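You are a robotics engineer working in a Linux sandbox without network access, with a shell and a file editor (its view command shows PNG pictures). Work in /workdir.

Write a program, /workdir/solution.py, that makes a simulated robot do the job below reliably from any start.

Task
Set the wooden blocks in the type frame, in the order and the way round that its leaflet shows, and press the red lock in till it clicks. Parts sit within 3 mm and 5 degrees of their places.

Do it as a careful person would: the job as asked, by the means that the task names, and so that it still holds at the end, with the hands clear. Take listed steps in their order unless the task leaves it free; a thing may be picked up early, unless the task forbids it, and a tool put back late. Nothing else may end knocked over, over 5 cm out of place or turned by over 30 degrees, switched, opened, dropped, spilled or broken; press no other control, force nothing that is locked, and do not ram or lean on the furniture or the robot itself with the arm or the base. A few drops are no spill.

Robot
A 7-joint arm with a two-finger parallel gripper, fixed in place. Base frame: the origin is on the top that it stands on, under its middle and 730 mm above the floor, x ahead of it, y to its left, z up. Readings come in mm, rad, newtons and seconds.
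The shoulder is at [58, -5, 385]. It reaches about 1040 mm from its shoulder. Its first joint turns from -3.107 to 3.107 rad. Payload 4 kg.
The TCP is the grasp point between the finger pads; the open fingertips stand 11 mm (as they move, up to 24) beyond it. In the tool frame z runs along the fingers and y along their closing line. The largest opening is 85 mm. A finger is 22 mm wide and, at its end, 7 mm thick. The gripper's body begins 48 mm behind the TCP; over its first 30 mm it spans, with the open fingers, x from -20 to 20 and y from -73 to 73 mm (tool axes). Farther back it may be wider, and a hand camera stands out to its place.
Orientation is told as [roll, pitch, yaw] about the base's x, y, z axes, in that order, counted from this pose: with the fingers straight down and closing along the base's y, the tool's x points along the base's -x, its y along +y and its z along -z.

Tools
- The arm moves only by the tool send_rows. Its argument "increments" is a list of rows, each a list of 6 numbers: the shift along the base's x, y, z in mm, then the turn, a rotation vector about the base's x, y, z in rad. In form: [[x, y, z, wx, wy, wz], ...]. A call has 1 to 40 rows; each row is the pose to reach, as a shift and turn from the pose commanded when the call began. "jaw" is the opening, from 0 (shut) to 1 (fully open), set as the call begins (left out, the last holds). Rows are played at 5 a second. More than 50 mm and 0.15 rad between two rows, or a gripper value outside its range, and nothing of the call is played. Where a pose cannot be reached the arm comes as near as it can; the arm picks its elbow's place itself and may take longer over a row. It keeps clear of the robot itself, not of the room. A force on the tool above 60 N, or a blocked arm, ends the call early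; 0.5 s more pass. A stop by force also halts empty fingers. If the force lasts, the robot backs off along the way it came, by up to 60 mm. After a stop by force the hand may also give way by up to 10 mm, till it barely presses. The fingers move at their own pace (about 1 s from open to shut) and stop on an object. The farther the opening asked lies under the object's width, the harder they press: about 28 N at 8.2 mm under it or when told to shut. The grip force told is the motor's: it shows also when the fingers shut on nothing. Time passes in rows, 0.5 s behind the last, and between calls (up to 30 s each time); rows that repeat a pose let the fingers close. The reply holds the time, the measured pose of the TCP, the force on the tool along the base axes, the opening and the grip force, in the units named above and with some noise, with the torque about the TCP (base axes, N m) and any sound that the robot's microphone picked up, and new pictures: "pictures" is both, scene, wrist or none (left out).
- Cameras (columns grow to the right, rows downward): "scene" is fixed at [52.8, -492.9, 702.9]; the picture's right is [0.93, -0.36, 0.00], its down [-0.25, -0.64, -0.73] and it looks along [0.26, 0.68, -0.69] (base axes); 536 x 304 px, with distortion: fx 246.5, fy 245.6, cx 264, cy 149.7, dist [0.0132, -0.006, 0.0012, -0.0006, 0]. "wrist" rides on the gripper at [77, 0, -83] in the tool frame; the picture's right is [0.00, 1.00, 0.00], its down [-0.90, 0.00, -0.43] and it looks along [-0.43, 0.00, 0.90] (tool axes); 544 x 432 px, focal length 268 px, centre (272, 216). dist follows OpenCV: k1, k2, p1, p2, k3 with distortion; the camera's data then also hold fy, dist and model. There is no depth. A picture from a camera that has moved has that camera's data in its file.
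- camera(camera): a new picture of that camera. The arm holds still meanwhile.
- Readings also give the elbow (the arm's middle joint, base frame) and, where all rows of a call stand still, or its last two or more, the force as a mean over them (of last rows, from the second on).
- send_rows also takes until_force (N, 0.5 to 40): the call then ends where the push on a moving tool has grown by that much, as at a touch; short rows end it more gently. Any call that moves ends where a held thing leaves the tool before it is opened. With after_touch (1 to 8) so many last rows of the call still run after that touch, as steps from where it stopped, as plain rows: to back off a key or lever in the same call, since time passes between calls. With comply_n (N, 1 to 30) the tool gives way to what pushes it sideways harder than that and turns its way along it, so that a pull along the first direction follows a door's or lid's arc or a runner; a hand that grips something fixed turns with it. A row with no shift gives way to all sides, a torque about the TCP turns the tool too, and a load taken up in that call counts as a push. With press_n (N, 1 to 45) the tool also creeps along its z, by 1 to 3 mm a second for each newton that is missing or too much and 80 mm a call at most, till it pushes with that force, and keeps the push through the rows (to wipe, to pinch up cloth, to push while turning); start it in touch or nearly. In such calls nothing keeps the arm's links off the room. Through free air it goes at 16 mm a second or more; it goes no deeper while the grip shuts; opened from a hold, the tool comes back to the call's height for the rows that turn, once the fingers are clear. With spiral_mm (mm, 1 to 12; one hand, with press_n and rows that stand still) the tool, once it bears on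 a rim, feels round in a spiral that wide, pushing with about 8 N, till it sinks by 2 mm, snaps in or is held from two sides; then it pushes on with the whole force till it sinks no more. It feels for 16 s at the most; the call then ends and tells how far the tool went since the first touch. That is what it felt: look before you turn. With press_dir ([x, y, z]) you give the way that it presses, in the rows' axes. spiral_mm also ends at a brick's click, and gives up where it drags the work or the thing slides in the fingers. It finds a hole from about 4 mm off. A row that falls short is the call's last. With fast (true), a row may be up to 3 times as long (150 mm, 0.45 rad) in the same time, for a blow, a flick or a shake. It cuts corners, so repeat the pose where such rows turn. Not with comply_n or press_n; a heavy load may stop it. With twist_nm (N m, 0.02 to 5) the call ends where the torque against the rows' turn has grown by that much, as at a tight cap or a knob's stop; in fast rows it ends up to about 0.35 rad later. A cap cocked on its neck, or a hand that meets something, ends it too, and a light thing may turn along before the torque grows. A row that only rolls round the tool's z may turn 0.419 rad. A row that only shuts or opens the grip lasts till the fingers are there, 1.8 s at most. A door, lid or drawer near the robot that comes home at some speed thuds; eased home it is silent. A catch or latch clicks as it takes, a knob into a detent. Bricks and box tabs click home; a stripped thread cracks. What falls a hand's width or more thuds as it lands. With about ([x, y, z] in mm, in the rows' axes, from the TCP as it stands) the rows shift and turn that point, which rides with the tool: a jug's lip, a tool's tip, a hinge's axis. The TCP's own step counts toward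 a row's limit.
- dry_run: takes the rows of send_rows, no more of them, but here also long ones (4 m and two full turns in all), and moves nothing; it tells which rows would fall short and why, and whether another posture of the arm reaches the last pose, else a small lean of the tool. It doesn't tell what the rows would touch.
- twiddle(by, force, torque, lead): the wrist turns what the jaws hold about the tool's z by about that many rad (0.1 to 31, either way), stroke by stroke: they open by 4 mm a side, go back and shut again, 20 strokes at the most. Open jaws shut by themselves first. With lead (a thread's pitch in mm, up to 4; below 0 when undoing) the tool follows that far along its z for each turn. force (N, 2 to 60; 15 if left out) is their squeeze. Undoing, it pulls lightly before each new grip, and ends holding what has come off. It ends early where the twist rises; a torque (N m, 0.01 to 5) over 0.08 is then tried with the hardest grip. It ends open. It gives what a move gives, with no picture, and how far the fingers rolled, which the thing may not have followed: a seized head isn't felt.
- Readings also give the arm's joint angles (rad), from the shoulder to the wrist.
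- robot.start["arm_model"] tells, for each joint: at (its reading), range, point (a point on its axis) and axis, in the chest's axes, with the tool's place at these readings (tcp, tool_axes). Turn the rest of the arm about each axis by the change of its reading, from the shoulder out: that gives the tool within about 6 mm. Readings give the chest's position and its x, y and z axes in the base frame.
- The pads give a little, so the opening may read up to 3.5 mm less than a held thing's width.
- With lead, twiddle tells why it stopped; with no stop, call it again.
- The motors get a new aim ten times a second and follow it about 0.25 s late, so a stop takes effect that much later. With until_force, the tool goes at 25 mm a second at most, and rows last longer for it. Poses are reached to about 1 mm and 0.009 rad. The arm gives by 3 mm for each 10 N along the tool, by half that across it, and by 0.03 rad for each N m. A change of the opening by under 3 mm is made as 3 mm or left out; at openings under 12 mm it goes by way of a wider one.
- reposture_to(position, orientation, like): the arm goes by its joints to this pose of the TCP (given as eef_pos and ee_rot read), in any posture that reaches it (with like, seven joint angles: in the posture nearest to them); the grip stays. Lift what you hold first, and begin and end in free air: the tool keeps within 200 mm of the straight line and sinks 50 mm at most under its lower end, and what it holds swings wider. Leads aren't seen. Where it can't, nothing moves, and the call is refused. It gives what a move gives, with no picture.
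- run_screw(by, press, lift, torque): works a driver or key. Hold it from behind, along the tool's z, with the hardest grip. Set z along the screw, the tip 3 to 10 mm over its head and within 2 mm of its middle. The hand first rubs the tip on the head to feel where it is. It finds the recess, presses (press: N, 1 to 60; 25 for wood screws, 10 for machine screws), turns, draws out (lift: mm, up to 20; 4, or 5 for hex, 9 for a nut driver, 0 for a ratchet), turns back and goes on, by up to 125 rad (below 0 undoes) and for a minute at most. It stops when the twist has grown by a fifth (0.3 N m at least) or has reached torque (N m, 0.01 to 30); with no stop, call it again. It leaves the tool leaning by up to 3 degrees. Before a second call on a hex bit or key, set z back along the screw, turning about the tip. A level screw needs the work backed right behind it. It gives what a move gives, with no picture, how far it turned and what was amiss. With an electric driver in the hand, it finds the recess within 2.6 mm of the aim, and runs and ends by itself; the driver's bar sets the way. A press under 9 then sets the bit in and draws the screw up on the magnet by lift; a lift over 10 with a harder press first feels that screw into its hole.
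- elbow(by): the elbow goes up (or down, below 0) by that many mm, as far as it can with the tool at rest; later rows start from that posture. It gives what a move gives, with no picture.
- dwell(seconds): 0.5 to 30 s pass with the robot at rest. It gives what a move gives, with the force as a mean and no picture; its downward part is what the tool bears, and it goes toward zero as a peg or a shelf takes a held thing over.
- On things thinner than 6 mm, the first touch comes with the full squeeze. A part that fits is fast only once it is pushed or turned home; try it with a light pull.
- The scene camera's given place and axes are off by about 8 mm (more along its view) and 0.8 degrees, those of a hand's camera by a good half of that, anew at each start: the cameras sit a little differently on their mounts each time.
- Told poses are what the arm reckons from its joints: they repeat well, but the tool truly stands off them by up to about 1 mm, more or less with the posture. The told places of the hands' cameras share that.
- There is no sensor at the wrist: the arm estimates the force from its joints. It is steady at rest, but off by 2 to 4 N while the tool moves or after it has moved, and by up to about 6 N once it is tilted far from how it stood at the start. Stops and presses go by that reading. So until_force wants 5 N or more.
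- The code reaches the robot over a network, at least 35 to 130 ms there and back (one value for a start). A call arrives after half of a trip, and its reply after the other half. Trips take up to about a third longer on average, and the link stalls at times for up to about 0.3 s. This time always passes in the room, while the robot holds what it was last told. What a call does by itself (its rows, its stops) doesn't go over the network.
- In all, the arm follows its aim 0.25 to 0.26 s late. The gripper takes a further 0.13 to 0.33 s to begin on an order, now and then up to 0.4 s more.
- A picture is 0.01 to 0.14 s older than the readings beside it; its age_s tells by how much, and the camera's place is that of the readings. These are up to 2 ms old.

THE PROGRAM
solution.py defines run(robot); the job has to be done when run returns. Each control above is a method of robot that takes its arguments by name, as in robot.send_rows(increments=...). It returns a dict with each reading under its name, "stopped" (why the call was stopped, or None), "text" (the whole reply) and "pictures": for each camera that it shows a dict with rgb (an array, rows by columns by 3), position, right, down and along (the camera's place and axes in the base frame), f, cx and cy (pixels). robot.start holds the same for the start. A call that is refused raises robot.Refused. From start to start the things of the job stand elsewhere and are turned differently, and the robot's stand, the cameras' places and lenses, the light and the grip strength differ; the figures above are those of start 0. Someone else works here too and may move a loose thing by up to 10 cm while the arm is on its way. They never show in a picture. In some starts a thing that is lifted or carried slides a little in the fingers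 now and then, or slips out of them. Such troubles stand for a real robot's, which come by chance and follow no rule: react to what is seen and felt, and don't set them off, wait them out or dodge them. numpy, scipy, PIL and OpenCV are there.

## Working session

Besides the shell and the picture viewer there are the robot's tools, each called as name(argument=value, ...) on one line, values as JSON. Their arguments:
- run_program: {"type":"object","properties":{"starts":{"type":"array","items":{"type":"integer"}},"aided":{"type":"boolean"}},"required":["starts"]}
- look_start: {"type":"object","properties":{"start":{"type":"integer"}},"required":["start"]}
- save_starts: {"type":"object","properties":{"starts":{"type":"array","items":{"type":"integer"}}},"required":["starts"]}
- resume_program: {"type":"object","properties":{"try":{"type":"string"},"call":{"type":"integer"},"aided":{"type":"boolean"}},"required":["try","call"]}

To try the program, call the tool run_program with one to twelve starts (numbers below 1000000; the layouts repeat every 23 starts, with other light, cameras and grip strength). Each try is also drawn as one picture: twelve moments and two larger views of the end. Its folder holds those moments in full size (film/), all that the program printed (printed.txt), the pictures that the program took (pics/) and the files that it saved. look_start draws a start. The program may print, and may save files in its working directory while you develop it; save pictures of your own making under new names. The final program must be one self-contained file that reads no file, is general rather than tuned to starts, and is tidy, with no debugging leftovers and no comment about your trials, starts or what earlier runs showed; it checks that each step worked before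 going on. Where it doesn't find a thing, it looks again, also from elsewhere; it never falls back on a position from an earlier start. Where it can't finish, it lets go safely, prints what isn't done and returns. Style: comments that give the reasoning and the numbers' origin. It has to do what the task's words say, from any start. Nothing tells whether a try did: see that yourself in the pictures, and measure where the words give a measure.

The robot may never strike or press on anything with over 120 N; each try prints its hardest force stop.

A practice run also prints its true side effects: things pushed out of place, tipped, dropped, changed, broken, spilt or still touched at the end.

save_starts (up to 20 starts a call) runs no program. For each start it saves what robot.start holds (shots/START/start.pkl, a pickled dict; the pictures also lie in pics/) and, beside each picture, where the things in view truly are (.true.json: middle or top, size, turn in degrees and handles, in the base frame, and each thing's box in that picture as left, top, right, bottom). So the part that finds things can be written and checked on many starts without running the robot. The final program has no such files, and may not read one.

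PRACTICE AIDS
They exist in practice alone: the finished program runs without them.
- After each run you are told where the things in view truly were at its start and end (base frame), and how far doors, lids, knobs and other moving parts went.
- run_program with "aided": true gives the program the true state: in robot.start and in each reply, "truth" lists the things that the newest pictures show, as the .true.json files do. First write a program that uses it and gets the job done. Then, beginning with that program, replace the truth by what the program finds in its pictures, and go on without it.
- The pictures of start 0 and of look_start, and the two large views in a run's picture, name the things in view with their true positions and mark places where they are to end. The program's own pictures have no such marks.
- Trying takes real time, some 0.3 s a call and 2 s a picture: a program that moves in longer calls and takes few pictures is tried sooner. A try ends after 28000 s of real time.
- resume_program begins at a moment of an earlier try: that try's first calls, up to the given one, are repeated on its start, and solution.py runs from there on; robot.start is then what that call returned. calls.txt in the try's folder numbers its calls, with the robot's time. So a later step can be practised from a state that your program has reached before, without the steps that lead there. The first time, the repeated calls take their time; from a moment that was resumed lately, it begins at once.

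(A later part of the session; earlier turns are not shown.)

```bash
cd /workdir; cat src/d_arm.py
```

```text
# ---------------------------------------------------------------- the arm

DOWN = np.diag([1.0, -1.0, -1.0, 1.0])          # fingers down, camera toward +x
TOLD_ZERO = np.diag([-1.0, 1.0, -1.0])          # the tool's axes at roll, pitch and yaw 0


class Stuck(Exception):
    """The job can't go on."""


class Arm:
    """Moves the tool and keeps the readings."""

    def __init__(self, robot):
        self.robot = robot
        self.read(robot.start)
        self.aim = self.tool.copy()             # the commanded pose, from which rows count
        self.mount = np.eye(4)                  # from the camera's told pose to its true one
        self.bumps = 0                          # journeys that were cut short
        # The camera's told place and the tool's differ by a steady shift of a millimetre or so.
        self.offset = robot.start["pictures"]["wrist"]["position"] - apply(self.tool, CAMERA)
        model = robot.start["arm_model"]
        joints = np.array(model["point"]) + robot.start["chest position"]
        self.shoulder = np.append(joints[0, :2], joints[1, 2])
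        self.upper, self.fore = np.linalg.norm(np.diff(joints[[1, 3, 5]], axis=0), axis=1)
        self.hand = np.linalg.norm(np.subtract(model["tcp"], model["point"][5]))
        self.bend_limit, self.wrist_limit = model["range"][3][1], model["range"][5][1]

    def read(self, reply):
        self.reply = reply
        self.tool = pose(reply["eef_pos"])
        self.tool[:3, :3] = Rotation.from_euler("xyz", reply["ee_rot"]).as_matrix() @ TOLD_ZERO
        self.opening, self.joints = reply["width"], reply["joint angles"]

    def look(self):
        """A new picture of the hand camera."""
        return self.view(self.robot.camera(camera="wrist"))

    def view(self, reply):
        picture = dict(reply["pictures"]["wrist"])
        picture["position"] = picture["position"] - self.offset
        return View(picture, self.mount, self.tool, self.opening)

    def follow(self, poses, **options):
        """Play the poses as rows.  True if the last was reached with nothing in the way."""
        for first in range(0, len(poses), 40):
            part = poses[first:first + 40]
            rows = [[*(T[:3, 3] - self.aim[:3, 3]), *turn_of(T @ inverse(self.aim))] for T in part]
            self.read(self.robot.send_rows(increments=np.array(rows).tolist(), **options))
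            if self.reply["stopped"] or "out of reach" in self.reply["text"]:
                self.aim = self.tool.copy()
                return False
            # Readings scatter by half a millimetre round the commanded pose; leaning a
            # little toward them removes what a stop has left wrong in the belief.
            self.aim = blend(part[-1], self.tool, 0.25)
        return True

    def journey(self, poses, **options):
        """Follow a way through free air, in stretches with an eye on the elbow.

        The arm swings its elbow sideways as the hand rolls, by some 70 mm in 12 rows, and three
        times as fast while the hand leans.  Left alone, that adds up till it meets the wall
        or the leaflet, so it is put back on top from 90 mm on.
        """
        rows = 12 if max(tilt_of(T @ DOWN) for T in poses) < 0.4 else 4
        for stretch in np.array_split(poses, -(-len(poses) // rows)):
            wrist = self.tool[:3, 3] - self.hand * self.tool[:3, 2]
            across = unit(np.cross(Z, wrist - self.shoulder))
            if abs((self.reply["elbow"] - self.shoulder) @ across) > 90:
                self.read(self.robot.elbow(by=200))
            if not self.follow(stretch, **options):
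                self.bumps += "left the tool" not in self.reply["text"]
                if self.bumps > 3:
                    raise Stuck("something that isn't seen is in the arm's way")
                return False
        return True

    def straight(self, goal, step=30.0, **options):
        """Go there along a line, by step mm a row (five rows a second)."""
        distance, angle = gap(self.aim, goal)
        n = int(max(distance / step, angle / 0.1)) + 1
        return self.follow([blend(self.aim, goal, (i + 1) / n) for i in range(n)], **options)

    def feel(self, goal, step, force):
        """Go there in short steps, but stop at a touch of that force.  True if nothing was met."""
        self.aim = blend(self.aim, self.tool, 0.5)
        return self.straight(goal, step, until_force=force)

    def spiral(self, radius, force):
        """Bear down and feel round for a hole."""
        self.follow([self.aim] * 5, press_n=force, press_dir=[0, 0, -1], spiral_mm=radius)
        self.aim = self.tool.copy()

    def grip(self, opening):
        """Open or shut the fingers; the single row lasts till they are there."""
        self.follow([self.aim], jaw=float(np.clip(opening / 85, 0, 1)))

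    def polar(self, T):
        """A tool pose as bearing, radius and height about the first joint, roll and tilt.

        The roll is the camera's heading counted from outward, close to the last joint's angle.
        The tilt is about the outward and the sideways axis.
        """
        x, y = T[:2, 3] - self.shoulder[:2]
        bearing = np.arctan2(y, x)
        upright = pose(turn=-bearing * Z) @ T @ DOWN
        tilt = unit(np.cross(Z, upright[:3, 2])) * tilt_of(upright)
        return np.array([bearing, np.hypot(x, y), T[2, 3], yaw_of(pose(turn=-tilt) @ upright), *tilt[:2]])

    def from_polar(self, p):
        point = self.shoulder[:2] + p[1] * np.array([np.cos(p[0]), np.sin(p[0])])
        return flat(*point, p[2], p[0]) @ pose(turn=(p[4], p[5], 0)) @ pose(turn=p[3] * Z) @ DOWN

    def here(self):
        """The polar form of the present pose, with the roll on the side where the wrist is."""
        p = self.polar(self.aim)
        if abs(p[3]) > 2.6 and p[3] * self.joints[6] < 0:
            p[3] -= np.sign(p[3]) * 2 * np.pi
        return p

    def sweep(self, stations, step):
        """Rows through polar stations: they go round the base and never across the wrist's stop."""
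        poses = []
        for a, b in zip(stations, stations[1:]):
            d = b - a
            length = np.linalg.norm((d[0] * max(a[1], b[1]), d[1], d[2]))
            turn = abs(d[0] + d[3]) + abs(d[3]) * max(np.hypot(*a[4:]), np.hypot(*b[4:])) + np.hypot(*d[4:])
            n = int(max(length / step, turn / 0.135)) + 1       # a row may turn by 0.15
            poses += [self.from_polar(a + d * (i + 1) / n) for i in range(n)]
        return poses

    def wound(self, goal):
        """Whether the wrist has turned over, so that its last joint would run out on the way there.

        It can do so where the hand passes through the line of the forearm.
        """
        off = self.joints[6] - self.here()[3]
        return abs(off) > 1.3 and abs(self.polar(goal)[3] + off) > 2.7

    def reposture(self):
        """Keep the tool's pose, but go by joints to the plain posture, with the arm in one plane."""
        bearing, _, _, roll, _, _ = self.here()
        try:
            self.read(self.robot.reposture_to(position=self.reply["eef_pos"],
                                              orientation=self.reply["ee_rot"],
                                              like=[bearing, 0.5, 0, 2.4, 0, 0.25, roll]))
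        except self.robot.Refused:
            return False
        self.aim = self.tool.copy()
        return True

    def posture(self, T):
        """The arm at a tool pose, with its elbow on top.

        Gives its bearing, the upper arm's lean, the elbow's bend, and the hand's direction in
        the forearm's axes (x inward, y sideways, z along it).
        """
        x, y, z = way = T[:3, 3] - self.hand * T[:3, 2] - self.shoulder
        d, bearing = np.linalg.norm(way), np.arctan2(y, x)
        bend = np.arccos(np.clip((d * d - self.upper ** 2 - self.fore ** 2)
                                 / (2 * self.upper * self.fore), -1, 1))
        lean = np.arccos(z / d) - np.arctan2(self.fore * np.sin(bend), self.upper + self.fore * np.cos(bend))
        forearm = pose(turn=bearing * Z) @ pose(turn=(lean + bend) * Y)
        return bearing, lean, bend, T[:3, 2] @ forearm[:3, :3]

    def slack(self, T):
        """How far the joints stay from their stops at this tool pose, in rad."""
        bearing, lean, bend, hand = self.posture(T)
        # Near full stretch (a bend under 0.3) the arm has little say over its tool.
        slack = min(self.bend_limit - bend, bend - 0.3, self.wrist_limit - np.arccos(np.clip(hand[2], -1, 1)))
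        # The robot's mast stands behind its left shoulder: the farther the arm turns that way,
        # the more the upper arm has to lean forward to keep the elbow off the mast's head.
        return min(slack, lean - np.clip(0.5 * bearing - 0.08, 0, 0.45))

    def strain(self, T):
        """How far the hand leans sideways while it points out beyond the line of the forearm.

        Rather than turn its wrist over for that, the arm swings its elbow out, by some 400 mm a rad.
        """
        inward, sideways, _ = self.posture(T)[3]
        return abs(sideways) * (inward < 0.15)

    def reaches(self, T, spare=0.0):
        """Whether the arm can hold this tool pose with so many rad to spare."""
        # Beyond a roll of 2.5 the arm swings its elbow far out to spare the last joint.
        return self.slack(T) > 0.03 + spare and abs(self.polar(T)[3]) < 2.5 - spare


def blend(A, B, share):
    """The pose that share of the way from A to B."""
    T = pose(turn=share * turn_of(B @ inverse(A))) @ A
    T[:3, 3] = A[:3, 3] + share * (B[:3, 3] - A[:3, 3])
    return T
```

```bash
cd /workdir; cat src/e_plan.py
```

```text
# ---------------------------------------------------------------- planning

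CARRY = 42.0        # height of a carried part's underside: 10 over the row, and no far fall
ENTRY = 6.0         # a part goes down this far right of the row, then slides up to it

def slot(part):
    """A part's place in the frame's axes.

    The row has 2.8 mm of slack.  The blocks use half of it, so that the lock goes in freely.
    """
    i = PARTS.index(part)
    x = -INNER[0] + sum(p.width + 0.15 for p in PARTS[:i]) + 0.3 + part.width / 2
    return pose((PIN_X if part is LOCK else x, 0, FLOOR + BODY / 2))


def raised(tool, part, G):
    """The tool pose above this one at which a part, sitting at G in the hand, is at carrying height."""
    return shifted(tool, max(20.0, CARRY - part.lowest(tool @ G)) * Z)


def off_stand(tool):
    """How far the hand, as it lets go of a part in the row, stays from the robot's stand."""
    return min(thing.distance(apply(tool, hand_points(LENGTH + 8))).min() for thing in STAND)


class Grip:
    """How the fingers take a part.

    G is the held part's pose in the tool's axes; until the fingers have turned it square, it is loose.
    """

    def __init__(self, part, G, loose, spare, cost):
        self.part, self.G, self.loose, self.cost = part, G, loose, cost
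        self.axis = int(np.abs(G[1, :3]).argmax())
        self.span = int(2 * part.half[self.axis])
        self.opening = self.span + spare

    def height(self, way):
        """How far the hand stays off the bench when it sets the part down this way up."""
        tool = resting(self.part, (0, 0), 0, way) @ inverse(self.G)
        return apply(tool, hand_points(self.span))[:, 2].min()

    def load(self):
        """Points of the shut hand and of the part in it."""
        return np.vstack([hand_points(self.span), apply(self.G, self.part.body)])


def grips(part, T, axes, leans, shifts, depths, spares, skew=0.0):
    """Ways to take a part that lies at T between two of its faces.

    The fingers close along one of the part's axes, lean about it, are shifted sideways,
    reach to a depth below the part's middle, open by a spare beyond its width, and may come askew.
    """
    found = []
    for axis, sign, lean, depth in itertools.product(axes, (1, -1), leans, depths):
        closing = sign * T[:3, axis]
        if abs(closing[2]) > 0.6:               # any steeper, and one finger lies under the part
            continue
        down = unit(closing * closing[2] - Z)
        square = pose(T[:3, 3])
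        square[:3, :3] = np.c_[np.cross(closing, down), closing, down]
        tip = tip_reach(2 * part.half[axis] - 2)
        pad = loft(2, (-10, 10, 0, 0, tip - 1), (-10, 10, 0, 0, tip - 31))      # 4 square mm a point
        leaning = apply(pose(turn=-lean * Y), pad)
        # The pad's lowest corner goes to that depth below the part's middle, and the patch
        # where it touches the part is centred on it.
        sink = depth - leaning[:, 2].max() - np.cos(lean) - abs(np.sin(lean))
        touching = leaning[:, 2] + sink > -np.abs(down @ T[:3, :3]) @ part.half
        for shift, spare in itertools.product(shifts, spares) if touching.any() else ():
            hand = pose((-leaning[touching, 0].mean(), 0, sink), -lean * Y)
            G, loose = (inverse(square @ flat(shift, 0, 0, turn) @ hand) @ T for turn in (0, skew))
            area = 4 * np.all(np.abs(apply(inverse(G), pad)) < part.half, axis=1).sum()
            # The hand's lean when it sets the part down, upright or else on an edge.
            later = abs(np.arccos(np.clip(-G[2, 2], -1, 1)) - np.pi / 2 * (T[2, 2] < -0.7))
            # A square, centred, deep grip with wide fingers is the safest.
            cost = (20 * max(abs(lean), later) + 0.5 * abs(shift) + 0.6 * (14 - spare)
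                    - 0.3 * depth + 0.1 * max(0, 180 - area) + 100 * abs(skew))
            if area > 70:                       # square mm; about a third of the usual hold
                found.append(Grip(part, G, loose, spare, cost))
    return found


def row_grips(part, T):
    """Grips with which the part can go into the channel.

    They take it by its ends and stop 1 mm above its middle: that is 1.5 above the rim.
    A part that lies aslant in the frame may leave room only for a shallower grip.
    """
    return grips(part, T, axes=(1,), leans=np.arange(-0.36, 0.4, 0.12),
                 shifts=(0, -2.5, 2.5, -5, 5, -9, 9), depths=(-1, -4), spares=(14, 8))


class Room:
    """What is known of the bench, and the search for ways through it."""

    def __init__(self, arm):
        self.arm = arm
        self.frame, self.leaflet, self.leftmost = None, None, None
        self.fixed, self.screens = STAND, [OVERHANG]
        self.parts = {}                         # the pose of each part whose place is known
        self.seated = {}                        # those set in the channel: how far right of their slots

    def furnish(self, frame, leaflet):
        self.frame, self.leaflet, self.screens = frame, leaflet, [OVERHANG, Leaflet.box(leaflet)]
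        # Beside the job's 80 cm of bench lie other jobs' low things, and their leaflets behind.
        self.fixed = STAND + FrameShape.boxes(frame) + [
            Leaflet.box(leaflet), Box(frame, (-900, 430, 0), (900, 600, 900)),
            Box(frame, (400, -130, 0), (500, 130, 28)), Box(frame, (500, -240, 0), (900, 430, 45)),
            Box(frame, (-900, -240, 0), (-420, 430, 45)),
            Box(frame, (460, 160, 0), (900, 430, 270)), Box(frame, (-900, 160, 0), (-460, 430, 270))]
        # The upright hand works in the channel from this x on.
        self.leftmost = max((x + 5 for x in range(-125, 50, 5)
                             if off_stand(frame @ pose((x, 0, RIM + tip_reach(LENGTH))) @ DOWN) < 10),
                            default=-INNER[0])

    def short(self, part):
        """How far right of its slot a part stands in the channel, or will be left there.

        Where the stand bars the hand from a slot, the parts that follow push it the rest of the way.
        """
        return self.seated.get(part, max(0, self.leftmost - slot(part)[0, 3]))

    def berth(self, part):
        return shifted(slot(part), self.short(part) * X)

    def push(self, part):
        """How far a part has to push the row on its way to its berth."""
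        return max(0, min(self.seated.values(), default=0) - self.short(part))

    def seat(self, part):
        """Record that a part has been slid to its berth, with those before it pushed along."""
        self.seated = {p: min(self.short(p), self.short(part)) for p in (*self.seated, part)}
        self.parts.update({p: self.frame @ self.berth(p) for p in (*self.parts, part) if p in self.seated})

    def at_berth(self, part, T):
        """Whether a pose is the part's berth, by the task's 3 mm and 5 degrees.

        Along the row 4 mm will do, as each part pushes the one before it home.
        """
        off = inverse(self.frame @ self.berth(part)) @ T
        return np.all(np.abs(off[:3, 3]) < (4, 3, 3)) and any(
            gap(off, pose(turn=k * np.pi * Z))[1] < np.radians(5) for k in range(1 + part.either_way))

    def in_row(self, part):
        return part in self.seated and part in self.parts and self.at_berth(part, self.parts[part])

    def due(self):
        return next((p for p in BLOCKS if not self.in_row(p)), LOCK)

    def on_frame(self, part):
        return np.all(np.abs(apply(inverse(self.frame), self.parts[part][:3, 3])[:2]) < np.add(PLATE, 12))

    def enter(self, part, T, frame):
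        """Record a part's pose from a picture that has the frame at this pose.

        In the row, the channel tells it better than the picture.
        """
        placed = part in self.seated and self.at_berth(part, self.frame @ inverse(frame) @ T)
        self.parts[part] = self.frame @ self.berth(part) if placed else T

    def in_the_way(self):
        """A later part that has to leave the frame before the due one can go in, else None."""
        due = self.due()
        later = [p for p in PARTS[PARTS.index(due) + 1:] if p in self.parts and self.on_frame(p)]
        # While the part is merely out of sight, those that stand in their places stay.
        return max((p for p in later if due in self.parts or not self.in_row(p)), default=None,
                   key=lambda p: (round(self.parts[p][2, 3]), PARTS.index(p)))

    def neighbours(self, part):
        """The loose parts within the hand's width of a part, the nearest first."""
        apart = {p: gap(T, self.parts[part])[0] for p, T in self.parts.items()}
        return sorted((p for p in apart if 0 < apart[p] < 90 and not self.in_row(p)), key=apart.get)

    def clearance(self, tool, points, but=None):
        """The least distance of points, given in the tool's axes, from anything."""
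        points = apply(tool, points)
        things = self.fixed + [p.box(T) for p, T in self.parts.items() if p is not but]
        return min(points[:, 2].min(), *(thing.distance(points).min() for thing in things))

    def lane(self, tool, grip, opening):
        """The least clearance of the hand, shut and open, on its way down to a part and back."""
        top = raised(tool, grip.part, grip.G)
        if not (self.arm.reaches(tool) and self.arm.reaches(top)):
            return -np.inf
        least = np.inf
        for share, width in ((0, opening), (0, grip.span), (0.3, opening), (1, opening)):
            least = min(least, self.clearance(blend(tool, top, share), hand_points(width), grip.part))
            if least < 0:
                break
        return least

    def takes(self, candidates, T):
        """Those of the grips that the hand can reach at a part's pose, the best first."""
        rated = []
        for grip in sorted(candidates, key=lambda g: g.cost):
            tool = T @ inverse(grip.loose)
            room = self.lane(tool, grip, grip.opening)
            if room > 1.0:
                awkward = 2 * max(0, abs(self.arm.polar(tool)[3]) - 1.8) + 50 * self.arm.strain(tool)
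                rated.append((grip.cost + 3 * max(0, 4 - room) + awkward, grip))
            # No grip further down the list can beat one that is cheaper than its bare cost.
            while rated and min(c for c, _ in rated) <= grip.cost + 1e-6:
                rated.sort(key=lambda r: r[0])
                yield rated.pop(0)[1]
        yield from (grip for _, grip in sorted(rated, key=lambda r: r[0]))

    def way_in(self, grip, spare=0.0):
        """The part's pose at its berth if this grip can set it there, else None."""
        place, back = self.frame @ self.berth(grip.part), self.push(grip.part) * self.frame[:3, 0]
        tools = [place @ pose(turn=k * np.pi * Z) @ inverse(grip.G) for k in range(1 + grip.part.either_way)]
        tools = [T for T in tools if grip.axis == 1 and self.arm.reaches(T, spare) and off_stand(T) > 3
                 and self.lane(shifted(T, back), grip, grip.span + 8) > 0.4]
        return min(tools, key=lambda T: abs(self.arm.polar(T)[3])) @ grip.G if tools else None

    def way_down(self, grip, near, ways):
        """A pose on the bench, one of these ways up, at which this grip can leave the part, else None."""
        part = grip.part
        spots = apply(self.frame, [(x, y, 0) for x in range(-320, 321, 20) for y in range(-180, 181, 20)])
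        things = self.fixed + [p.box(T) for p, T in self.parts.items() if p is not part]
        room = np.min([thing.distance(spots + 5 * Z) for thing in things], axis=0)
        radius = np.linalg.norm((spots - self.arm.shoulder)[:, :2], axis=1)
        # Room for the part's half diagonal and a finger, at an easy distance for the arm.
        spots = spots[(room > 55) & (radius > 280) & (radius < 620)]
        spots = spots[np.argsort(np.linalg.norm(spots - near[:3, 3], axis=1))][:120:4]
        ways = [way for way in ways if grip.height(way) > 1]
        for way, spot, turn in itertools.product(ways, spots, (0, 1, -1, 2, -2, 3, -3, 4)):
            T = resting(part, spot[:2], yaw_of(self.frame) + turn * np.pi / 4, way)
            tool, room = T @ inverse(grip.G), min(3, grip.height(way) - 0.5)
            if self.arm.strain(tool) < 0.15 and self.lane(tool, grip, grip.span + 14) > room and (
                    way is not UPRIGHT or part is not self.due() or self.straight_in(part, T)):
                return T
        return None

    def straight_in(self, part, T):
        """A grip that takes the part from this pose into the row, else None."""
        able = self.takes(row_grips(part, T), T)
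        # The part may come to sit in the fingers up to 0.03 rad otherwise than planned.
        return next((grip for grip in able if self.way_in(grip, spare=0.03) is not None), None)

    def plan(self, part):
        """The grip to take a part with: one that leads into the row, else one to set it down afresh."""
        T = self.parts[part]
        grip = self.straight_in(part, T) if part is self.due() and T[2, 2] > 0.7 else None
        if grip:
            return grip
        if part is self.due() and all(self.way_in(g, 0.03) is None for g in row_grips(part, slot(part))):
            raise Stuck(f"the hand can't get at the place of the {part.name}")
        any_way = functools.partial(grips, part, T, axes=(0, 1), spares=(14, 7), depths=(7, 4, -1, -5, -12),
                                    leans=np.arange(-1.2 if T[2, 2] < 0.7 else -0.75, 0.8, 0.15),
                                    shifts=(0, -4, 4, -8, 8, -12, 12, -17, 17, -22, 22))
        candidates = any_way()
        # In a tight corner the fingers may come askew at the long sides, opened the wider for it.
        for skew in (-0.6, -0.3, 0.3, 0.6):
            candidates += any_way(axes=(0,), spares=(28,), skew=skew)
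        # A part that lies on its face needs two quarter turns, with a new grip between them.
        # One that can't be turned where it lies is first brought into the open.
        for ways in ([UPRIGHT], ON_EDGE, [FACE_DOWN])[:2 - round(T[2, 2])]:
            able = (g for g in candidates if max(map(g.height, ways)) > 3)
            grip = next((g for g in self.takes(able, T) if self.way_down(g, T, ways) is not None), None)
            if grip:
                return grip
        return None

    def ways(self, start, end):
        """Lists of polar stations: the direct way, then ways by a hub where the wrist turns."""
        yield [start, end]
        low, high = sorted((start[0], end[0]))
        top = max(start[2], end[2])
        hubs = itertools.product(np.linspace(low - 0.4, high + 0.4, int((high - low) / 0.2) + 5),
                                 range(250, 651, 80), {top, top + 50, max(top, 310)})

        def length(hub):
            at = [self.arm.from_polar([*p[:3], 0, 0, 0])[:3, 3] for p in (start, hub, end)]
            return np.linalg.norm(np.diff(at, axis=0), axis=1).sum() + 2 * hub[2]

        for hub in sorted(hubs, key=length):
            yield [start, np.r_[hub, start[3:]], np.r_[hub, end[3:]], end]

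    def route(self, goal, points):
        """Rows to the goal that keep these points of the hand clear of things, or None."""
        arm = self.arm
        start, end = arm.here(), arm.polar(goal)
        ends = [(T, self.clearance(T, points) - 1) for T in (arm.aim, goal)]
        slack = min(0.01, arm.slack(arm.aim) - 0.01)

        def free(T):
            """8 mm of room is asked, but less near an end of the way that lies in a tight spot."""
            room = min(8.0, *(there + gap(T, end)[0] / 25 for end, there in ends))
            return arm.slack(T) > slack and self.clearance(T, points) > room

        def first_free(ways):
            swept = (arm.sweep(way, 30) for way in ways)
            return next((poses for poses in swept if all(map(free, poses))), None)

        def beside(p):
            """The roomiest station that a short, free shift leads to from this one."""
            steps = itertools.product(range(-60, 61, 20), range(-60, 61, 20), (0, 30))
            near = [p + (along / p[1], out, up, -along / p[1], 0, 0) for along, out, up in steps]
            near.sort(key=lambda q: -self.clearance(arm.from_polar(q), points))
            return next((q for q in near if all(map(free, arm.sweep([p, q], 10)))), p)

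        # From a tight spot the hand may first have to back out, and so too edge into one.
        return first_free(self.ways(start, end)) or first_free(
            [start, *way, end] for way in self.ways(beside(start), beside(end)))

    def unwind(self, points, **options):
        """Turn the wrist back to its plain posture.

        That swings the hand by up to 200 mm, the least where it is nearly in line with the
        forearm: low and close to the base.  There, a spot far from the leaflet is taken.
        """
        arm = self.arm
        roll = np.clip(arm.here()[3] - arm.joints[6], -2, 2)    # the last joint near its middle
        # Farther left than 1.2 rad, the elbow would meet the mast.
        bearings = np.linspace(-1.5, 1.2, 10)
        spots = [arm.from_polar([bearing, 280, 140, roll, 0, 0]) for bearing in bearings]

        def cost(T):
            room = Leaflet.box(self.leaflet).distance(apply(T, points)).min()
            return gap(T, arm.aim)[0] / 10 - min(200, room)

        for spot in sorted(filter(arm.reaches, spots), key=cost)[:3]:
            poses = self.route(spot, points)
            if poses is not None and arm.journey(poses, **options) and arm.reposture():
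                note('UNWOUND', arm.joints)
                return

    def travel(self, goal, points, **options):
        """Go there with these points of the hand clear of things.  True if the hand arrives."""
        if self.leaflet is not None and self.arm.wound(goal):
            self.unwind(points, **options)
        poses = self.route(goal, points)
        return poses is not None and self.arm.journey(poses, **options)

    def go(self, goal, opening):
        """Take the empty hand there, opening it on the way."""
        return self.travel(goal, hand_points(opening), jaw=opening / 85)
```

```bash
cd /workdir; cat src/f_job.py
```

```text
# ---------------------------------------------------------------- looking

HIGH, LOW = 290.0, 170.0        # heights to look from; at the first the fingers clear the leaflet
# The stretch of bench on which the parts can lie, in the frame's axes.
CELLS = np.array([(x, y, BODY) for x in range(-380, 381, 40) for y in range(-220, 261, 40)], float)


class Scout:
    """Takes the hand camera about and keeps the room's record of where things are."""

    def __init__(self, robot, arm, room):
        self.robot, self.arm, self.room, self.parts = robot, arm, room, room.parts
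        self.first_view, self.first_tool = arm.view(robot.start), arm.tool

    def look(self):
        view = self.arm.look()
        view.screens = self.room.screens
        return view

    def rolls(self, *rolls):
        """These rolls of the hand or their opposites, whichever begin on the side where it is."""
        return np.copysign(1, self.arm.here()[3]) * np.array(rolls)

    def look_at(self, frame, points, weights, rolls, heights, across=(-200, -100, 0, 100, 200)):
        """Take a picture from where the most of these points show, near ones counting most."""
        arm, rated = self.arm, []
        sight = copy.copy(self.first_view)
        sight.screens = self.room.screens
        for x, y, z, roll in itertools.product(range(-320, 321, 80), across, heights, rolls):
            tool = arm.from_polar([*arm.polar(frame @ pose((x, y, z)))[:3], roll, 0, 0])
            if arm.reaches(tool) and self.room.clearance(tool, hand_points(85)) > 15:
                sight.pose = tool @ inverse(self.first_tool) @ self.first_view.pose
                # A point counts in full up to 1.3 times the camera's height away.
                near = 1.3 * sight.eye[2] / np.linalg.norm(points - sight.eye, axis=1)
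                worth = weights * np.minimum(1, near ** 3) * sight.shows(points)
                rated.append((worth.sum() / np.sqrt(z), tool))
        for _, tool in sorted(rated, key=lambda r: -r[0]):
            if self.room.go(tool, 85):
                return self.look()
        raise Stuck("there is no free place to look from")

    def survey(self):
        """Find the frame, the leaflet and the parts, and calibrate the camera on them."""
        arm = self.arm
        pictures = [View(self.robot.start["pictures"]["scene"]), self.first_view]
        start = arm.here()
        # Out to where the arm is clear of its mast at the looking height.
        arm.follow(arm.sweep([start, np.r_[start[0], max(start[1], 470), HIGH, start[3:]]], 30))
        for _ in range(3):
            guess = max(map(spot_frame, pictures), key=lambda s: s[0])[1]
            # The guess may be half a turn out, so both sides count alike.
            cells, views = apply(guess, CELLS - 20 * Y), []
            weights = np.exp(-np.sum(((CELLS - 20 * Y) / (400, 220, np.inf)) ** 2, axis=1))
            for roll in self.rolls(1.7, 0, -1.7):
                views.append(self.look_at(guess, cells, weights, [roll], [HIGH], range(-100, 101, 50)))
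                weights[views[-1].shows(cells)] *= 0.6
            if self.take_stock(views, guess) and self.refine(views):
                return
            self.parts.clear()
            pictures = views + [View(self.robot.camera(camera="scene")["pictures"]["scene"])]
        raise Stuck("the type frame was not found")

    def refine(self, views):
        """Pin down the camera and the frame with nearer views, two over each end of the frame.

        Turning the hand tells where the camera sits on it; only moving it far tells its heading.
        """
        frame = self.room.frame
        points = np.array([apply(frame, (x, 0, RIM)) for x in (-150, -75, 0, 75, 150)]
                          + [T[:3, 3] for T in self.parts.values()])
        weights = np.r_[np.full(5, 3.0), np.ones(len(self.parts))]
        along = np.clip(apply(inverse(frame), points)[:, 0] / 150, -1.3, 1.3)
        near = [self.look_at(frame, points, weights * 10 ** (end * along), [roll], [LOW])
                for end, roll in zip((1, -1, -1, 1), self.rolls(1.5, 1.5, -1.5, -1.5))]
        return self.fit_all(views + near)

    def take_stock(self, views, guess):
        """Make out the bench in the first views.  False if the frame isn't where it was guessed."""
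        def plausible(point):
            return np.all(np.abs(apply(inverse(guess), point)[:2]) < (385, 280))

        # Till the camera is calibrated the views disagree by some 15 mm.  The blocks serve
        # to begin with, as their edges are far stronger than the frame's.
        self.arm.mount, parts, sound = calibrate(views, seek(views, PARTS, {}, plausible),
                                                 self.arm.mount, 16)
        if not sound:
            return False
        frame, support = fit_pose(views, FrameShape, snap(views, FrameShape, guess, 30, 30),
                                  on_bench(3, 0.02), reaches=(2, 1.5))
        right, left = (brass_at(views, apply(frame, (x, 0, PIN_TOP - 2))) for x in (PIN_X, -PIN_X))
        note('stock', len(parts), support, right, left)
        # The pin tells the frame's two ends apart, so it has to show at one of them alone.
        if support < KEEP or abs(right - left) < 0.15:
            return False
        frame = frame @ pose(turn=np.pi * (left > right) * Z)
        self.room.furnish(frame, self.leaflet_in(views, frame))
        # What was taken for a part may have been one of the leaflet's drawings.
        for view in views:
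            view.screens = self.room.screens
        for part, T in parts.items():
            scores = [m[0] for m in (rematch(v, part, T, 4, parts) for v in views) if m]
            if scores and np.mean(scores) > MATCHED:
                self.parts[part] = T
        self.parts.update(seek(views, self.missing(), self.parts, self.plausible))
        return self.fit_all(views)

    def leaflet_in(self, views, frame):
        """The leaflet's pose; further views are added while these show too little of it."""
        behind = apply(frame, CELLS[CELLS[:, 1] > 40])
        score, leaflet = find_leaflet(views, frame)
        # A foot in full view scores over 0.9, other straight steps on the bench about 0.45.
        for roll in self.rolls(1.7, 0, -1.7):
            if score < 0.9:
                weights = 0.3 ** np.sum([view.shows(behind) for view in views], axis=0)
                views.append(self.look_at(frame, behind, weights, [roll], [HIGH]))
                score, leaflet = find_leaflet(views, frame)
            note('leaflet', score, (inverse(frame) @ leaflet)[:2, 3])
        if score < 0.5:
            raise Stuck("the leaflet was not found")
        return leaflet

    def fit_all(self, views):
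        """Fit camera, frame and parts together.  True if the edges bear it out."""
        self.arm.mount, poses, sound = calibrate(views, {**self.parts, FrameShape: self.room.frame},
                                                 self.arm.mount, 8)
        self.room.furnish(poses.pop(FrameShape), self.room.leaflet)
        self.parts.update(poses)
        note('fit_all', self.room.frame[:2, 3], np.degrees(yaw_of(self.room.frame)), [p.name for p in self.missing()])
        return sound

    def plausible(self, point):
        """Whether a point lies on this job's stretch of the bench, short of the things beside it."""
        x, y, _ = apply(inverse(self.room.frame), point)
        return -250 < y < 330 and abs(x) < (395 if abs(y) < 140 else 460)

    def missing(self):
        return [part for part in PARTS if part not in self.parts]

    def blockers(self, part):
        """What may hide a part's edges: the frame's rim and the other parts."""
        return FrameShape.boxes(self.room.frame)[:4] + [
            p.box(T) for p, T in self.parts.items() if p is not part]

    def fit(self, view, part, T):
        """A part's pose by its edges, and the share of them that fit."""
        blockers, fits = self.blockers(part), []
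        # The lock is nearly square across, so each of its long sides is tried as the upper one.
        for k in range(4 if part is LOCK and not self.room.at_berth(part, T) else 1):
            U = T @ pose(turn=k * np.pi / 2 * Y)
            if levelled(part, U) is None:
                U, support = fit_pose([view], part, U, (3, 3, 1, 0.03, 0.03, 0.1), blockers)
            # One picture tells height poorly, so a part that seems to lie flat is taken to lie flat.
            if levelled(part, U) is not None:
                U, support = fit_pose([view], part, levelled(part, U), on_bench(3, 0.1), blockers)
            fits.append((U, support * hole_agrees(view, part, U, blockers)))
        T, support = max(fits, key=lambda f: f[1] + 0.1 * (f is fits[0]))
        note('fit', part.name, ['%.2f' % f[1] for f in fits], T[:3, 3], np.degrees(yaw_of(T)), np.degrees(tilt_of(T)), apply(inverse(self.room.frame @ self.room.berth(part)), T[:3, 3]) if self.room.at_berth(part, T) else '')
        return T, support

    def frame_in(self, view, others=()):
        """The frame's pose as this picture has it; the known one if too little of it shows.

        Arm and camera together may misplace it by 4 mm, but also all else in the same picture.
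        """
        frame = self.room.frame
        blockers = [p.box(T) for p, T in self.parts.items()] + list(others)
        best = (frame, KEEP)
        for along, across in itertools.product((0, 2.5, -2.5), (0, 2, -2, 4, -4, 6, -6)):
            T, support = fit_pose([view], FrameShape, frame @ pose((along, across, 0)),
                                  (0.3, 1, 0.01, 1e-4, 1e-4, 0.005), blockers, (3, 2, 1.5), frame)
            # Only the frame's ends tell a shift along it, so that has to be clearly better.
            if support > best[1] + (0.06 if along else 0.01):
                best = (T, support)
        note('frame %.2f' % best[1], (inverse(frame) @ best[0])[:3, 3], turn_of(inverse(frame) @ best[0]) * 1e3)
        return best[0]

    def can_judge(self, view, part):
        """Whether a known part is in sight, and so near that a pixel spans about a millimetre."""
        T = self.parts[part]
        return np.linalg.norm(T[:3, 3] - view.eye) < 300 and in_sight(view, part, T, self.parts)

    def update(self, view):
        """Bring the record up to date with a picture taken with the hand empty."""
        room = self.room
        frame = self.frame_in(view) if room.seated else room.frame
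        for part, T in list(self.parts.items()):
            if not self.can_judge(view, part):
                continue
            # In the row a part has no silhouette of its own, and its edges alone vouch for it.
            score, T = ((1, frame @ room.berth(part)) if room.in_row(part)
                        else rematch(view, part, T, 8, self.parts))
            T, support = self.fit(view, part, T)
            if support < KEEP or score < MATCHED and support < 0.8:
                note('   FORGET', part.name, score, support)
                del self.parts[part]
            else:
                room.enter(part, T, frame)
        for part, T in seek([view], self.missing(), self.parts, self.plausible).items():
            T, support = self.fit(view, part, T)
            # One that seems to lie partly inside something else in truth leans on it.
            if support > BELIEVE and room.clearance(T, part.body * (1, 1, 0.6)) > -2:
                note('   FOUND', part.name)
                room.enter(part, T, frame)
        for part in [p for p in self.missing() if p in room.seated]:
            place = frame @ room.berth(part)
            if in_sight(view, part, place, self.parts) and view.share(
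                    apply(place, (0, 22, BODY / 2)), part.colour) > 0.5:
                T, support = self.fit(view, part, place)
                if support > BELIEVE:
                    note('   FOUND in row', part.name)
                    room.enter(part, T, frame)

    def proofread(self):
        """Look over the whole row once more, as it can't be mended once the lock is in."""
        unseen = BLOCKS
        for _ in range(3):
            if unseen and self.room.due() is LOCK:
                points = np.vstack([apply(self.parts[p], p.corners) for p in unseen])
                view = self.look_at(self.room.frame, points, 1, (-2, -1, 0, 1, 2), [LOW - 40])
                unseen = [p for p in unseen if not self.can_judge(view, p)]
                note('PROOFREAD unseen', [p.name for p in unseen])
                self.update(view)

    def recognise(self, view, part):
        """Make sure from near which part lies where this one is believed, and which way round."""
        T = self.parts.pop(part)
        rated = [(rematch(view, p, T @ pose(turn=k * np.pi * Z), 8, self.parts), p) for p in PARTS
                 for k in range(2 - p.either_way) if not self.room.in_row(p)]
        rated = sorted((r for r in rated if r[0] and r[0][0] > MATCHED), key=lambda r: -r[0][0])
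        note('recognise', [(p.name, round(m[0], 2)) for m, p in rated[:3]])
        if rated and (rated[0][1] is not part or gap(rated[0][0][1], T)[1] > 1):
            (_, T), part = rated[0]
            note('   MISTAKEN', part.name)
            T = self.fit(view, part, T)[0]
        self.parts[part] = T

    def examine(self, point):
        """Look from three sides at a patch that no known part explains: one may have fallen there."""
        around = point + CUBE * (35, 35, 10)
        views = [self.look_at(self.room.frame, around, 1, [roll], [LOW], range(-240, 241, 60))
                 for roll in self.rolls(2.0, 0, -2.0)]
        sought = self.missing()
        for view in views:
            self.update(view)
        # What a single picture made of the patch is now put to the test of all three.
        for part in sought:
            if part in self.parts and not self.room.in_row(part) and np.linalg.norm(
                    self.parts[part][:3, 3] - point) < 30:
                del self.parts[part]
        views = [view for view in views if view.shows(around).mean() > 0.6]
        while len(views) > 1 and self.missing():
            # The row is not blanked out, as the part may lie on top of it.
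            loose = {p: T for p, T in self.parts.items() if not self.room.in_row(p)}
            (merit, T), part = max(((seek_fallen(views, p, point, loose, self.blockers(p)), p)
                                    for p in self.missing()), key=lambda r: r[0][0])
            note('EXAMINE', point, len(views), part.name, merit, T[:3, 3], T[2, :3], part.lowest(T))
            if merit < 0.35:                    # about KEEP times MATCHED
                return
            self.room.enter(part, T if levelled(part, T) is None else levelled(part, T), self.room.frame)

    def search(self, part, near):
        """Look over the bench, first round a point, till the part is found or one that may cover it."""
        room, examined = self.room, []
        cells = apply(room.frame, CELLS)
        weights = 1 + 20 * np.exp(-(np.linalg.norm(cells - near, axis=1) / 130) ** 2)
        weights *= np.min([thing.distance(cells) for thing in room.fixed], axis=0) > 0
        for look in range(10):
            view = self.look_at(room.frame, cells, weights, (-2, -1, 0, 1, 2), (LOW, HIGH))
            self.update(view)
            strays = [b[0] for b in blobs(view, without(view, self.parts)) if self.plausible(b[0])]
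            # On top of the row a part makes no patch of its own.
            if look == 3:
                strays += [T[:3, 3] for p, T in self.parts.items() if room.in_row(p)]
            for point in sorted(strays, key=lambda p: np.linalg.norm(p - near)):
                if part not in self.parts and sum(np.linalg.norm(point - p) < 30 for p in examined) < 2:
                    examined.append(point)
                    self.examine(point)
            if part in self.parts or room.in_the_way():
                return
            weights[view.shows(cells)] *= 0.05
        raise Stuck(f"the {part.name} was not found")


# ---------------------------------------------------------------- the job

class Job:
    """Moves the parts, one at a time, and checks each move by the fingers' opening and by sight."""

    def __init__(self, robot):
        self.arm = Arm(robot)
        self.room = Room(self.arm)
        self.scout = Scout(robot, self.arm, self.room)
        self.parts = self.room.parts
        self.last_seen = {}                     # where to begin a search for each part
        self.held = None                        # the grip, while a part is in the hand
        self.doubted = []
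        self.locked = False

    def holding(self):
        """Whether the part is still in the fingers; if it isn't, note where it was lost."""
        # The pads give up to 3.5 mm; on nothing the fingers shut by the full 10 asked.
        if self.held and not -5 < self.arm.opening - self.held.span < 2:
            note('LOST', self.held.part.name)
            self.last_seen[self.held.part] = (self.arm.tool @ self.held.G)[:3, 3] * (1, 1, 0)
            self.let_go(8)
        return self.held is not None

    def let_go(self, spare):
        """Open the fingers and lift them off."""
        arm, grip = self.arm, self.held
        self.held = None
        arm.grip(max(grip.span, arm.opening) + spare)
        arm.straight(raised(arm.aim, grip.part, grip.G))

    def doubt(self, part):
        """The fingers can't get at a part where it is believed to lie: measure it afresh."""
        self.doubted.append(part)
        if self.doubted.count(part) > 4:
            raise Stuck(f"the fingers can't get at the {part.name}")
        self.scout.examine(self.parts.pop(part)[:3, 3])

    def take(self, grip):
        """Pick a part up.  False if it wasn't where it was believed to be, or didn't come."""
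        arm, room, part = self.arm, self.room, grip.part
        believed = self.parts[part]
        note('TAKE', part.name, 'axis', grip.axis, 'cost %.1f' % grip.cost, grip.opening, grip.G[:3, 3])
        if not room.go(raised(believed @ inverse(grip.loose), part, grip.G), grip.opening):
            return False
        view = self.scout.look()
        self.scout.update(view)
        if part in self.parts and tilt_of(self.parts[part]) < 0.01 and not room.on_frame(part):
            self.scout.recognise(view, part)
        # If it has been moved by more than the open fingers allow for, the grip is planned anew.
        if part not in self.parts or np.any(np.greater(gap(self.parts[part], believed), (6, 0.1))):
            return False
        tool = self.parts[part] @ inverse(grip.loose)
        if room.lane(tool, grip, grip.opening) < 0.5:
            return False
        top = raised(tool, part, grip.G)
        arm.straight(blend(top, tool, 0.4))
        # Touches count from 6 to 8 N, as the force reads up to 4 N wrong while the tool moves.
        if not arm.feel(tool, 3, 8):
            arm.straight(top)
            self.doubt(part)
            return False
        self.held = grip
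        room.seated.pop(part, None)
        arm.grip(grip.span - 10)                # the full squeeze comes at 8.2 under the width
        # The fingers have centred the part between them.
        grip.G = shifted(grip.G, (apply(inverse(arm.tool), self.parts.pop(part)[:3, 3])
                                  - grip.loose[:3, 3]) * (1, 0, 1))
        if self.holding():
            arm.straight(raised(arm.aim, part, grip.G), step=12)
        return self.holding()

    def carry(self, place):
        """Bring the held part over a pose.  False if it is lost or the way is barred."""
        grip = self.held
        arrived = self.room.travel(raised(place @ inverse(grip.G), grip.part, grip.G), grip.load())
        return self.holding() and arrived

    def check_grip(self, view):
        """Measure how the held part sits in the fingers.  False if the picture doesn't tell.

        One picture tells height and pitch to a millimetre and two degrees only, less well than
        the bench did at the pick.  So they are changed only if the edges then fit clearly better.
        """
        grip, tool = self.held, self.arm.tool
        best = (tool @ grip.G, -1)
        for slides, spread in (([0], (2, 2, 0.05, 1e-3, 1e-3, 1e-3)),
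                               (range(0, 19, 3), (2, 2, 2, 1e-3, 1e-3, 1e-3)),
                               (range(0, 19, 3), (4, 4, 3, 0.2, 0.2, 0.03))):
            if best[1] < 0.7:
                fits = [fit_pose([view], grip.part, shifted(tool @ grip.G, -slide * Z), spread)
                        for slide in slides]
                best = max(best, *fits, key=lambda f: f[1] + 0.15 * (f is best))
        note('in hand %.2f' % best[1], (best[0] - tool @ grip.G)[:3, 3], turn_of(best[0] @ inverse(tool @ grip.G)) * 1e3)
        if best[1] < KEEP:
            return False
        # A part can't climb toward the palm; if it seems to, its distance is misjudged.
        G, eye = inverse(tool) @ best[0], apply(inverse(tool), view.eye)
        climbed = max(0, grip.G[2, 3] - G[2, 3])
        grip.G = shifted(G, (G[:3, 3] - eye) * climbed / (G[2, 3] - eye[2]))
        return True

    def set_down(self):
        """Leave the held part on the bench, where it is better to take."""
        arm, grip = self.arm, self.held
        place = self.room.way_down(grip, arm.tool @ grip.G, [UPRIGHT, *ON_EDGE, FACE_DOWN])
        if place is None:
            raise Stuck(f"there is no place to set the {grip.part.name} down")
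        note('SET DOWN', grip.part.name, place[:3, 3], place[2, :3])
        if self.carry(place):
            self.check_grip(self.scout.look())
            arm.feel(shifted(place @ inverse(grip.G), -3 * Z), 2.5, 6)
            if self.holding():
                self.parts[grip.part] = place
                self.let_go(14)

    def set_in(self, place):
        """Lower the held part into the channel and slide it to its place, if it will go."""
        arm, room, grip = self.arm, self.room, self.held
        part, berth = grip.part, inverse(room.frame) @ place
        entry = ENTRY + room.push(part)
        if not self.carry(room.frame @ shifted(berth, entry * X)):
            return
        view = self.scout.look()
        if not self.check_grip(view) or room.way_in(grip) is None:
            return
        # The frame is fitted in the same picture as the part, so the errors of arm and camera cancel.
        frame = self.scout.frame_in(view, [part.box(arm.tool @ grip.G)])

        def at(along, across, up):
            """The tool pose that holds the part so far from its berth."""
            return frame @ shifted(berth, (along, across, up)) @ inverse(grip.G)

        def where():
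            return (inverse(frame) @ arm.tool @ grip.G - berth)[:3, 3]

        # Whatever stops the part lower than this lies under the rim, so it has entered.
        entered = RIM - FLOOR - 2.5
        above = (PIN_TOP if part is LOCK else RIM) - FLOOR + 3
        arm.feel(at(entry, 0, above), 4, 8)
        if part is LOCK and self.holding() and where()[2] < above + 1.5:
            # The lock nudges the row out of its way, and then seeks the pin with its hole.
            arm.feel(at(0, 0, above), 1.5, 8)
            arm.feel(at(0, 0, 0), 1.5, 6)
            note('down', where())
            if self.holding() and where()[2] > entered:
                arm.spiral(3, 9)
                note('spiral', where())
        elif part is not LOCK:
            # The channel is 1 mm wider than the blocks, so steps of 0.7 can't miss it.
            for across in (0, 0.7, -0.7, 1.4, -1.4, 2.1, -2.1):
                if self.holding() and entered < where()[2] < above + 1.5:
                    arm.follow([at(entry, across, above)])
                    arm.feel(at(entry, across, -2), 1.5, 6)
                    note('down', across, where())
            if self.holding() and where()[2] < entered:
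                arm.feel(at(0, where()[1], where()[2] + 0.7), 1.5, 8)
                note('slid', where())
        if self.holding() and where()[2] < entered:
            room.seat(part)
            self.let_go(8)
            if part is LOCK:
                self.press_lock()
            self.scout.update(self.scout.look())
            if part is BLOCKS[-1]:
                self.scout.proofread()
        elif self.holding():
            arm.straight(raised(arm.aim, part, grip.G), step=12)

    def press_lock(self):
        """Press the lock home with the shut fingertips."""
        arm = self.arm
        arm.grip(0)
        tips = apply(arm.aim, [(x, 0, tip_reach(0)) for x in np.linspace(-FINGER, FINGER, 9)])
        tip = tips[tips[:, 2] < tips[:, 2].min() + 1].mean(axis=0)
        # 1.5 mm toward the frame's end, so that the fingers can't bear on the last block.
        home = shifted(arm.aim, apply(self.room.frame @ slot(LOCK), (1.5, 0, BODY / 2)) - tip)
        # It clicks at about 17 N, under which the arm gives by 5 mm.
        for force in (30, 40):
            arm.straight(shifted(home, 12 * Z), step=12)
            arm.feel(shifted(home, -14 * Z), 1, force)
            note('pressed', arm.tool[2, 3] - home[2, 3], arm.reply.get('heard'))
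            # Till then it stands a good millimetre higher, should the click not be heard.
            self.locked = "snap" in arm.reply["text"] or -3 < arm.tool[2, 3] - home[2, 3] < 0.8
            if self.locked:
                break
        arm.straight(shifted(home, 30 * Z), step=12)
        arm.grip(LENGTH + 14)

    def advance(self):
        """Do the next thing that brings the part that is due nearer to its place."""
        room = self.room
        part = room.in_the_way() or room.due()
        if part not in self.parts:
            return self.scout.search(part, self.last_seen.get(part, room.frame[:3, 3]))
        grip = room.plan(part)
        # A part that is hemmed in is freed by moving a neighbour.
        for other in room.neighbours(part):
            grip = grip or room.plan(other)
        if grip is None:
            return self.doubt(part)
        if not self.take(grip):
            return
        # Two tries at the row; a part that isn't due or won't go in is left on the bench.
        for _ in range(2):
            place = room.way_in(grip) if self.held and grip.part is room.due() else None
            if place is not None:
                self.set_in(place)
        for _ in range(3):
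            if self.holding():
                self.set_down()
        if self.holding():
            raise Stuck(f"there is no free way for the {grip.part.name}")

    def work(self):
        self.scout.survey()
        for _ in range(80):                     # ten attempts a part
            self.last_seen.update({part: T[:3, 3] for part, T in self.parts.items()})
            self.advance()
            if self.locked:
                return
        raise Stuck("too many attempts failed")

    def withdraw(self):
        """Set down what is still held, by feel, and lift the hand clear."""
        arm = self.arm
        if self.holding():
            arm.feel(shifted(arm.aim, -(self.held.part.lowest(arm.aim @ self.held.G) + 3) * Z), 2.5, 6)
            self.let_go(8)
        if arm.aim[2, 3] < 100:
            self.room.go(shifted(arm.aim, 50 * Z), 85)


def run(robot):
    job = Job(robot)
    try:
        job.work()
    except (Stuck, robot.Refused) as why:
        loose = ", ".join(part.name for part in BLOCKS if not job.room.in_row(part))
        print(f"Not done: {why}.  The lock is not pressed in; blocks not set: {loose or 'none'}.")
    finally:
        job.withdraw()
```

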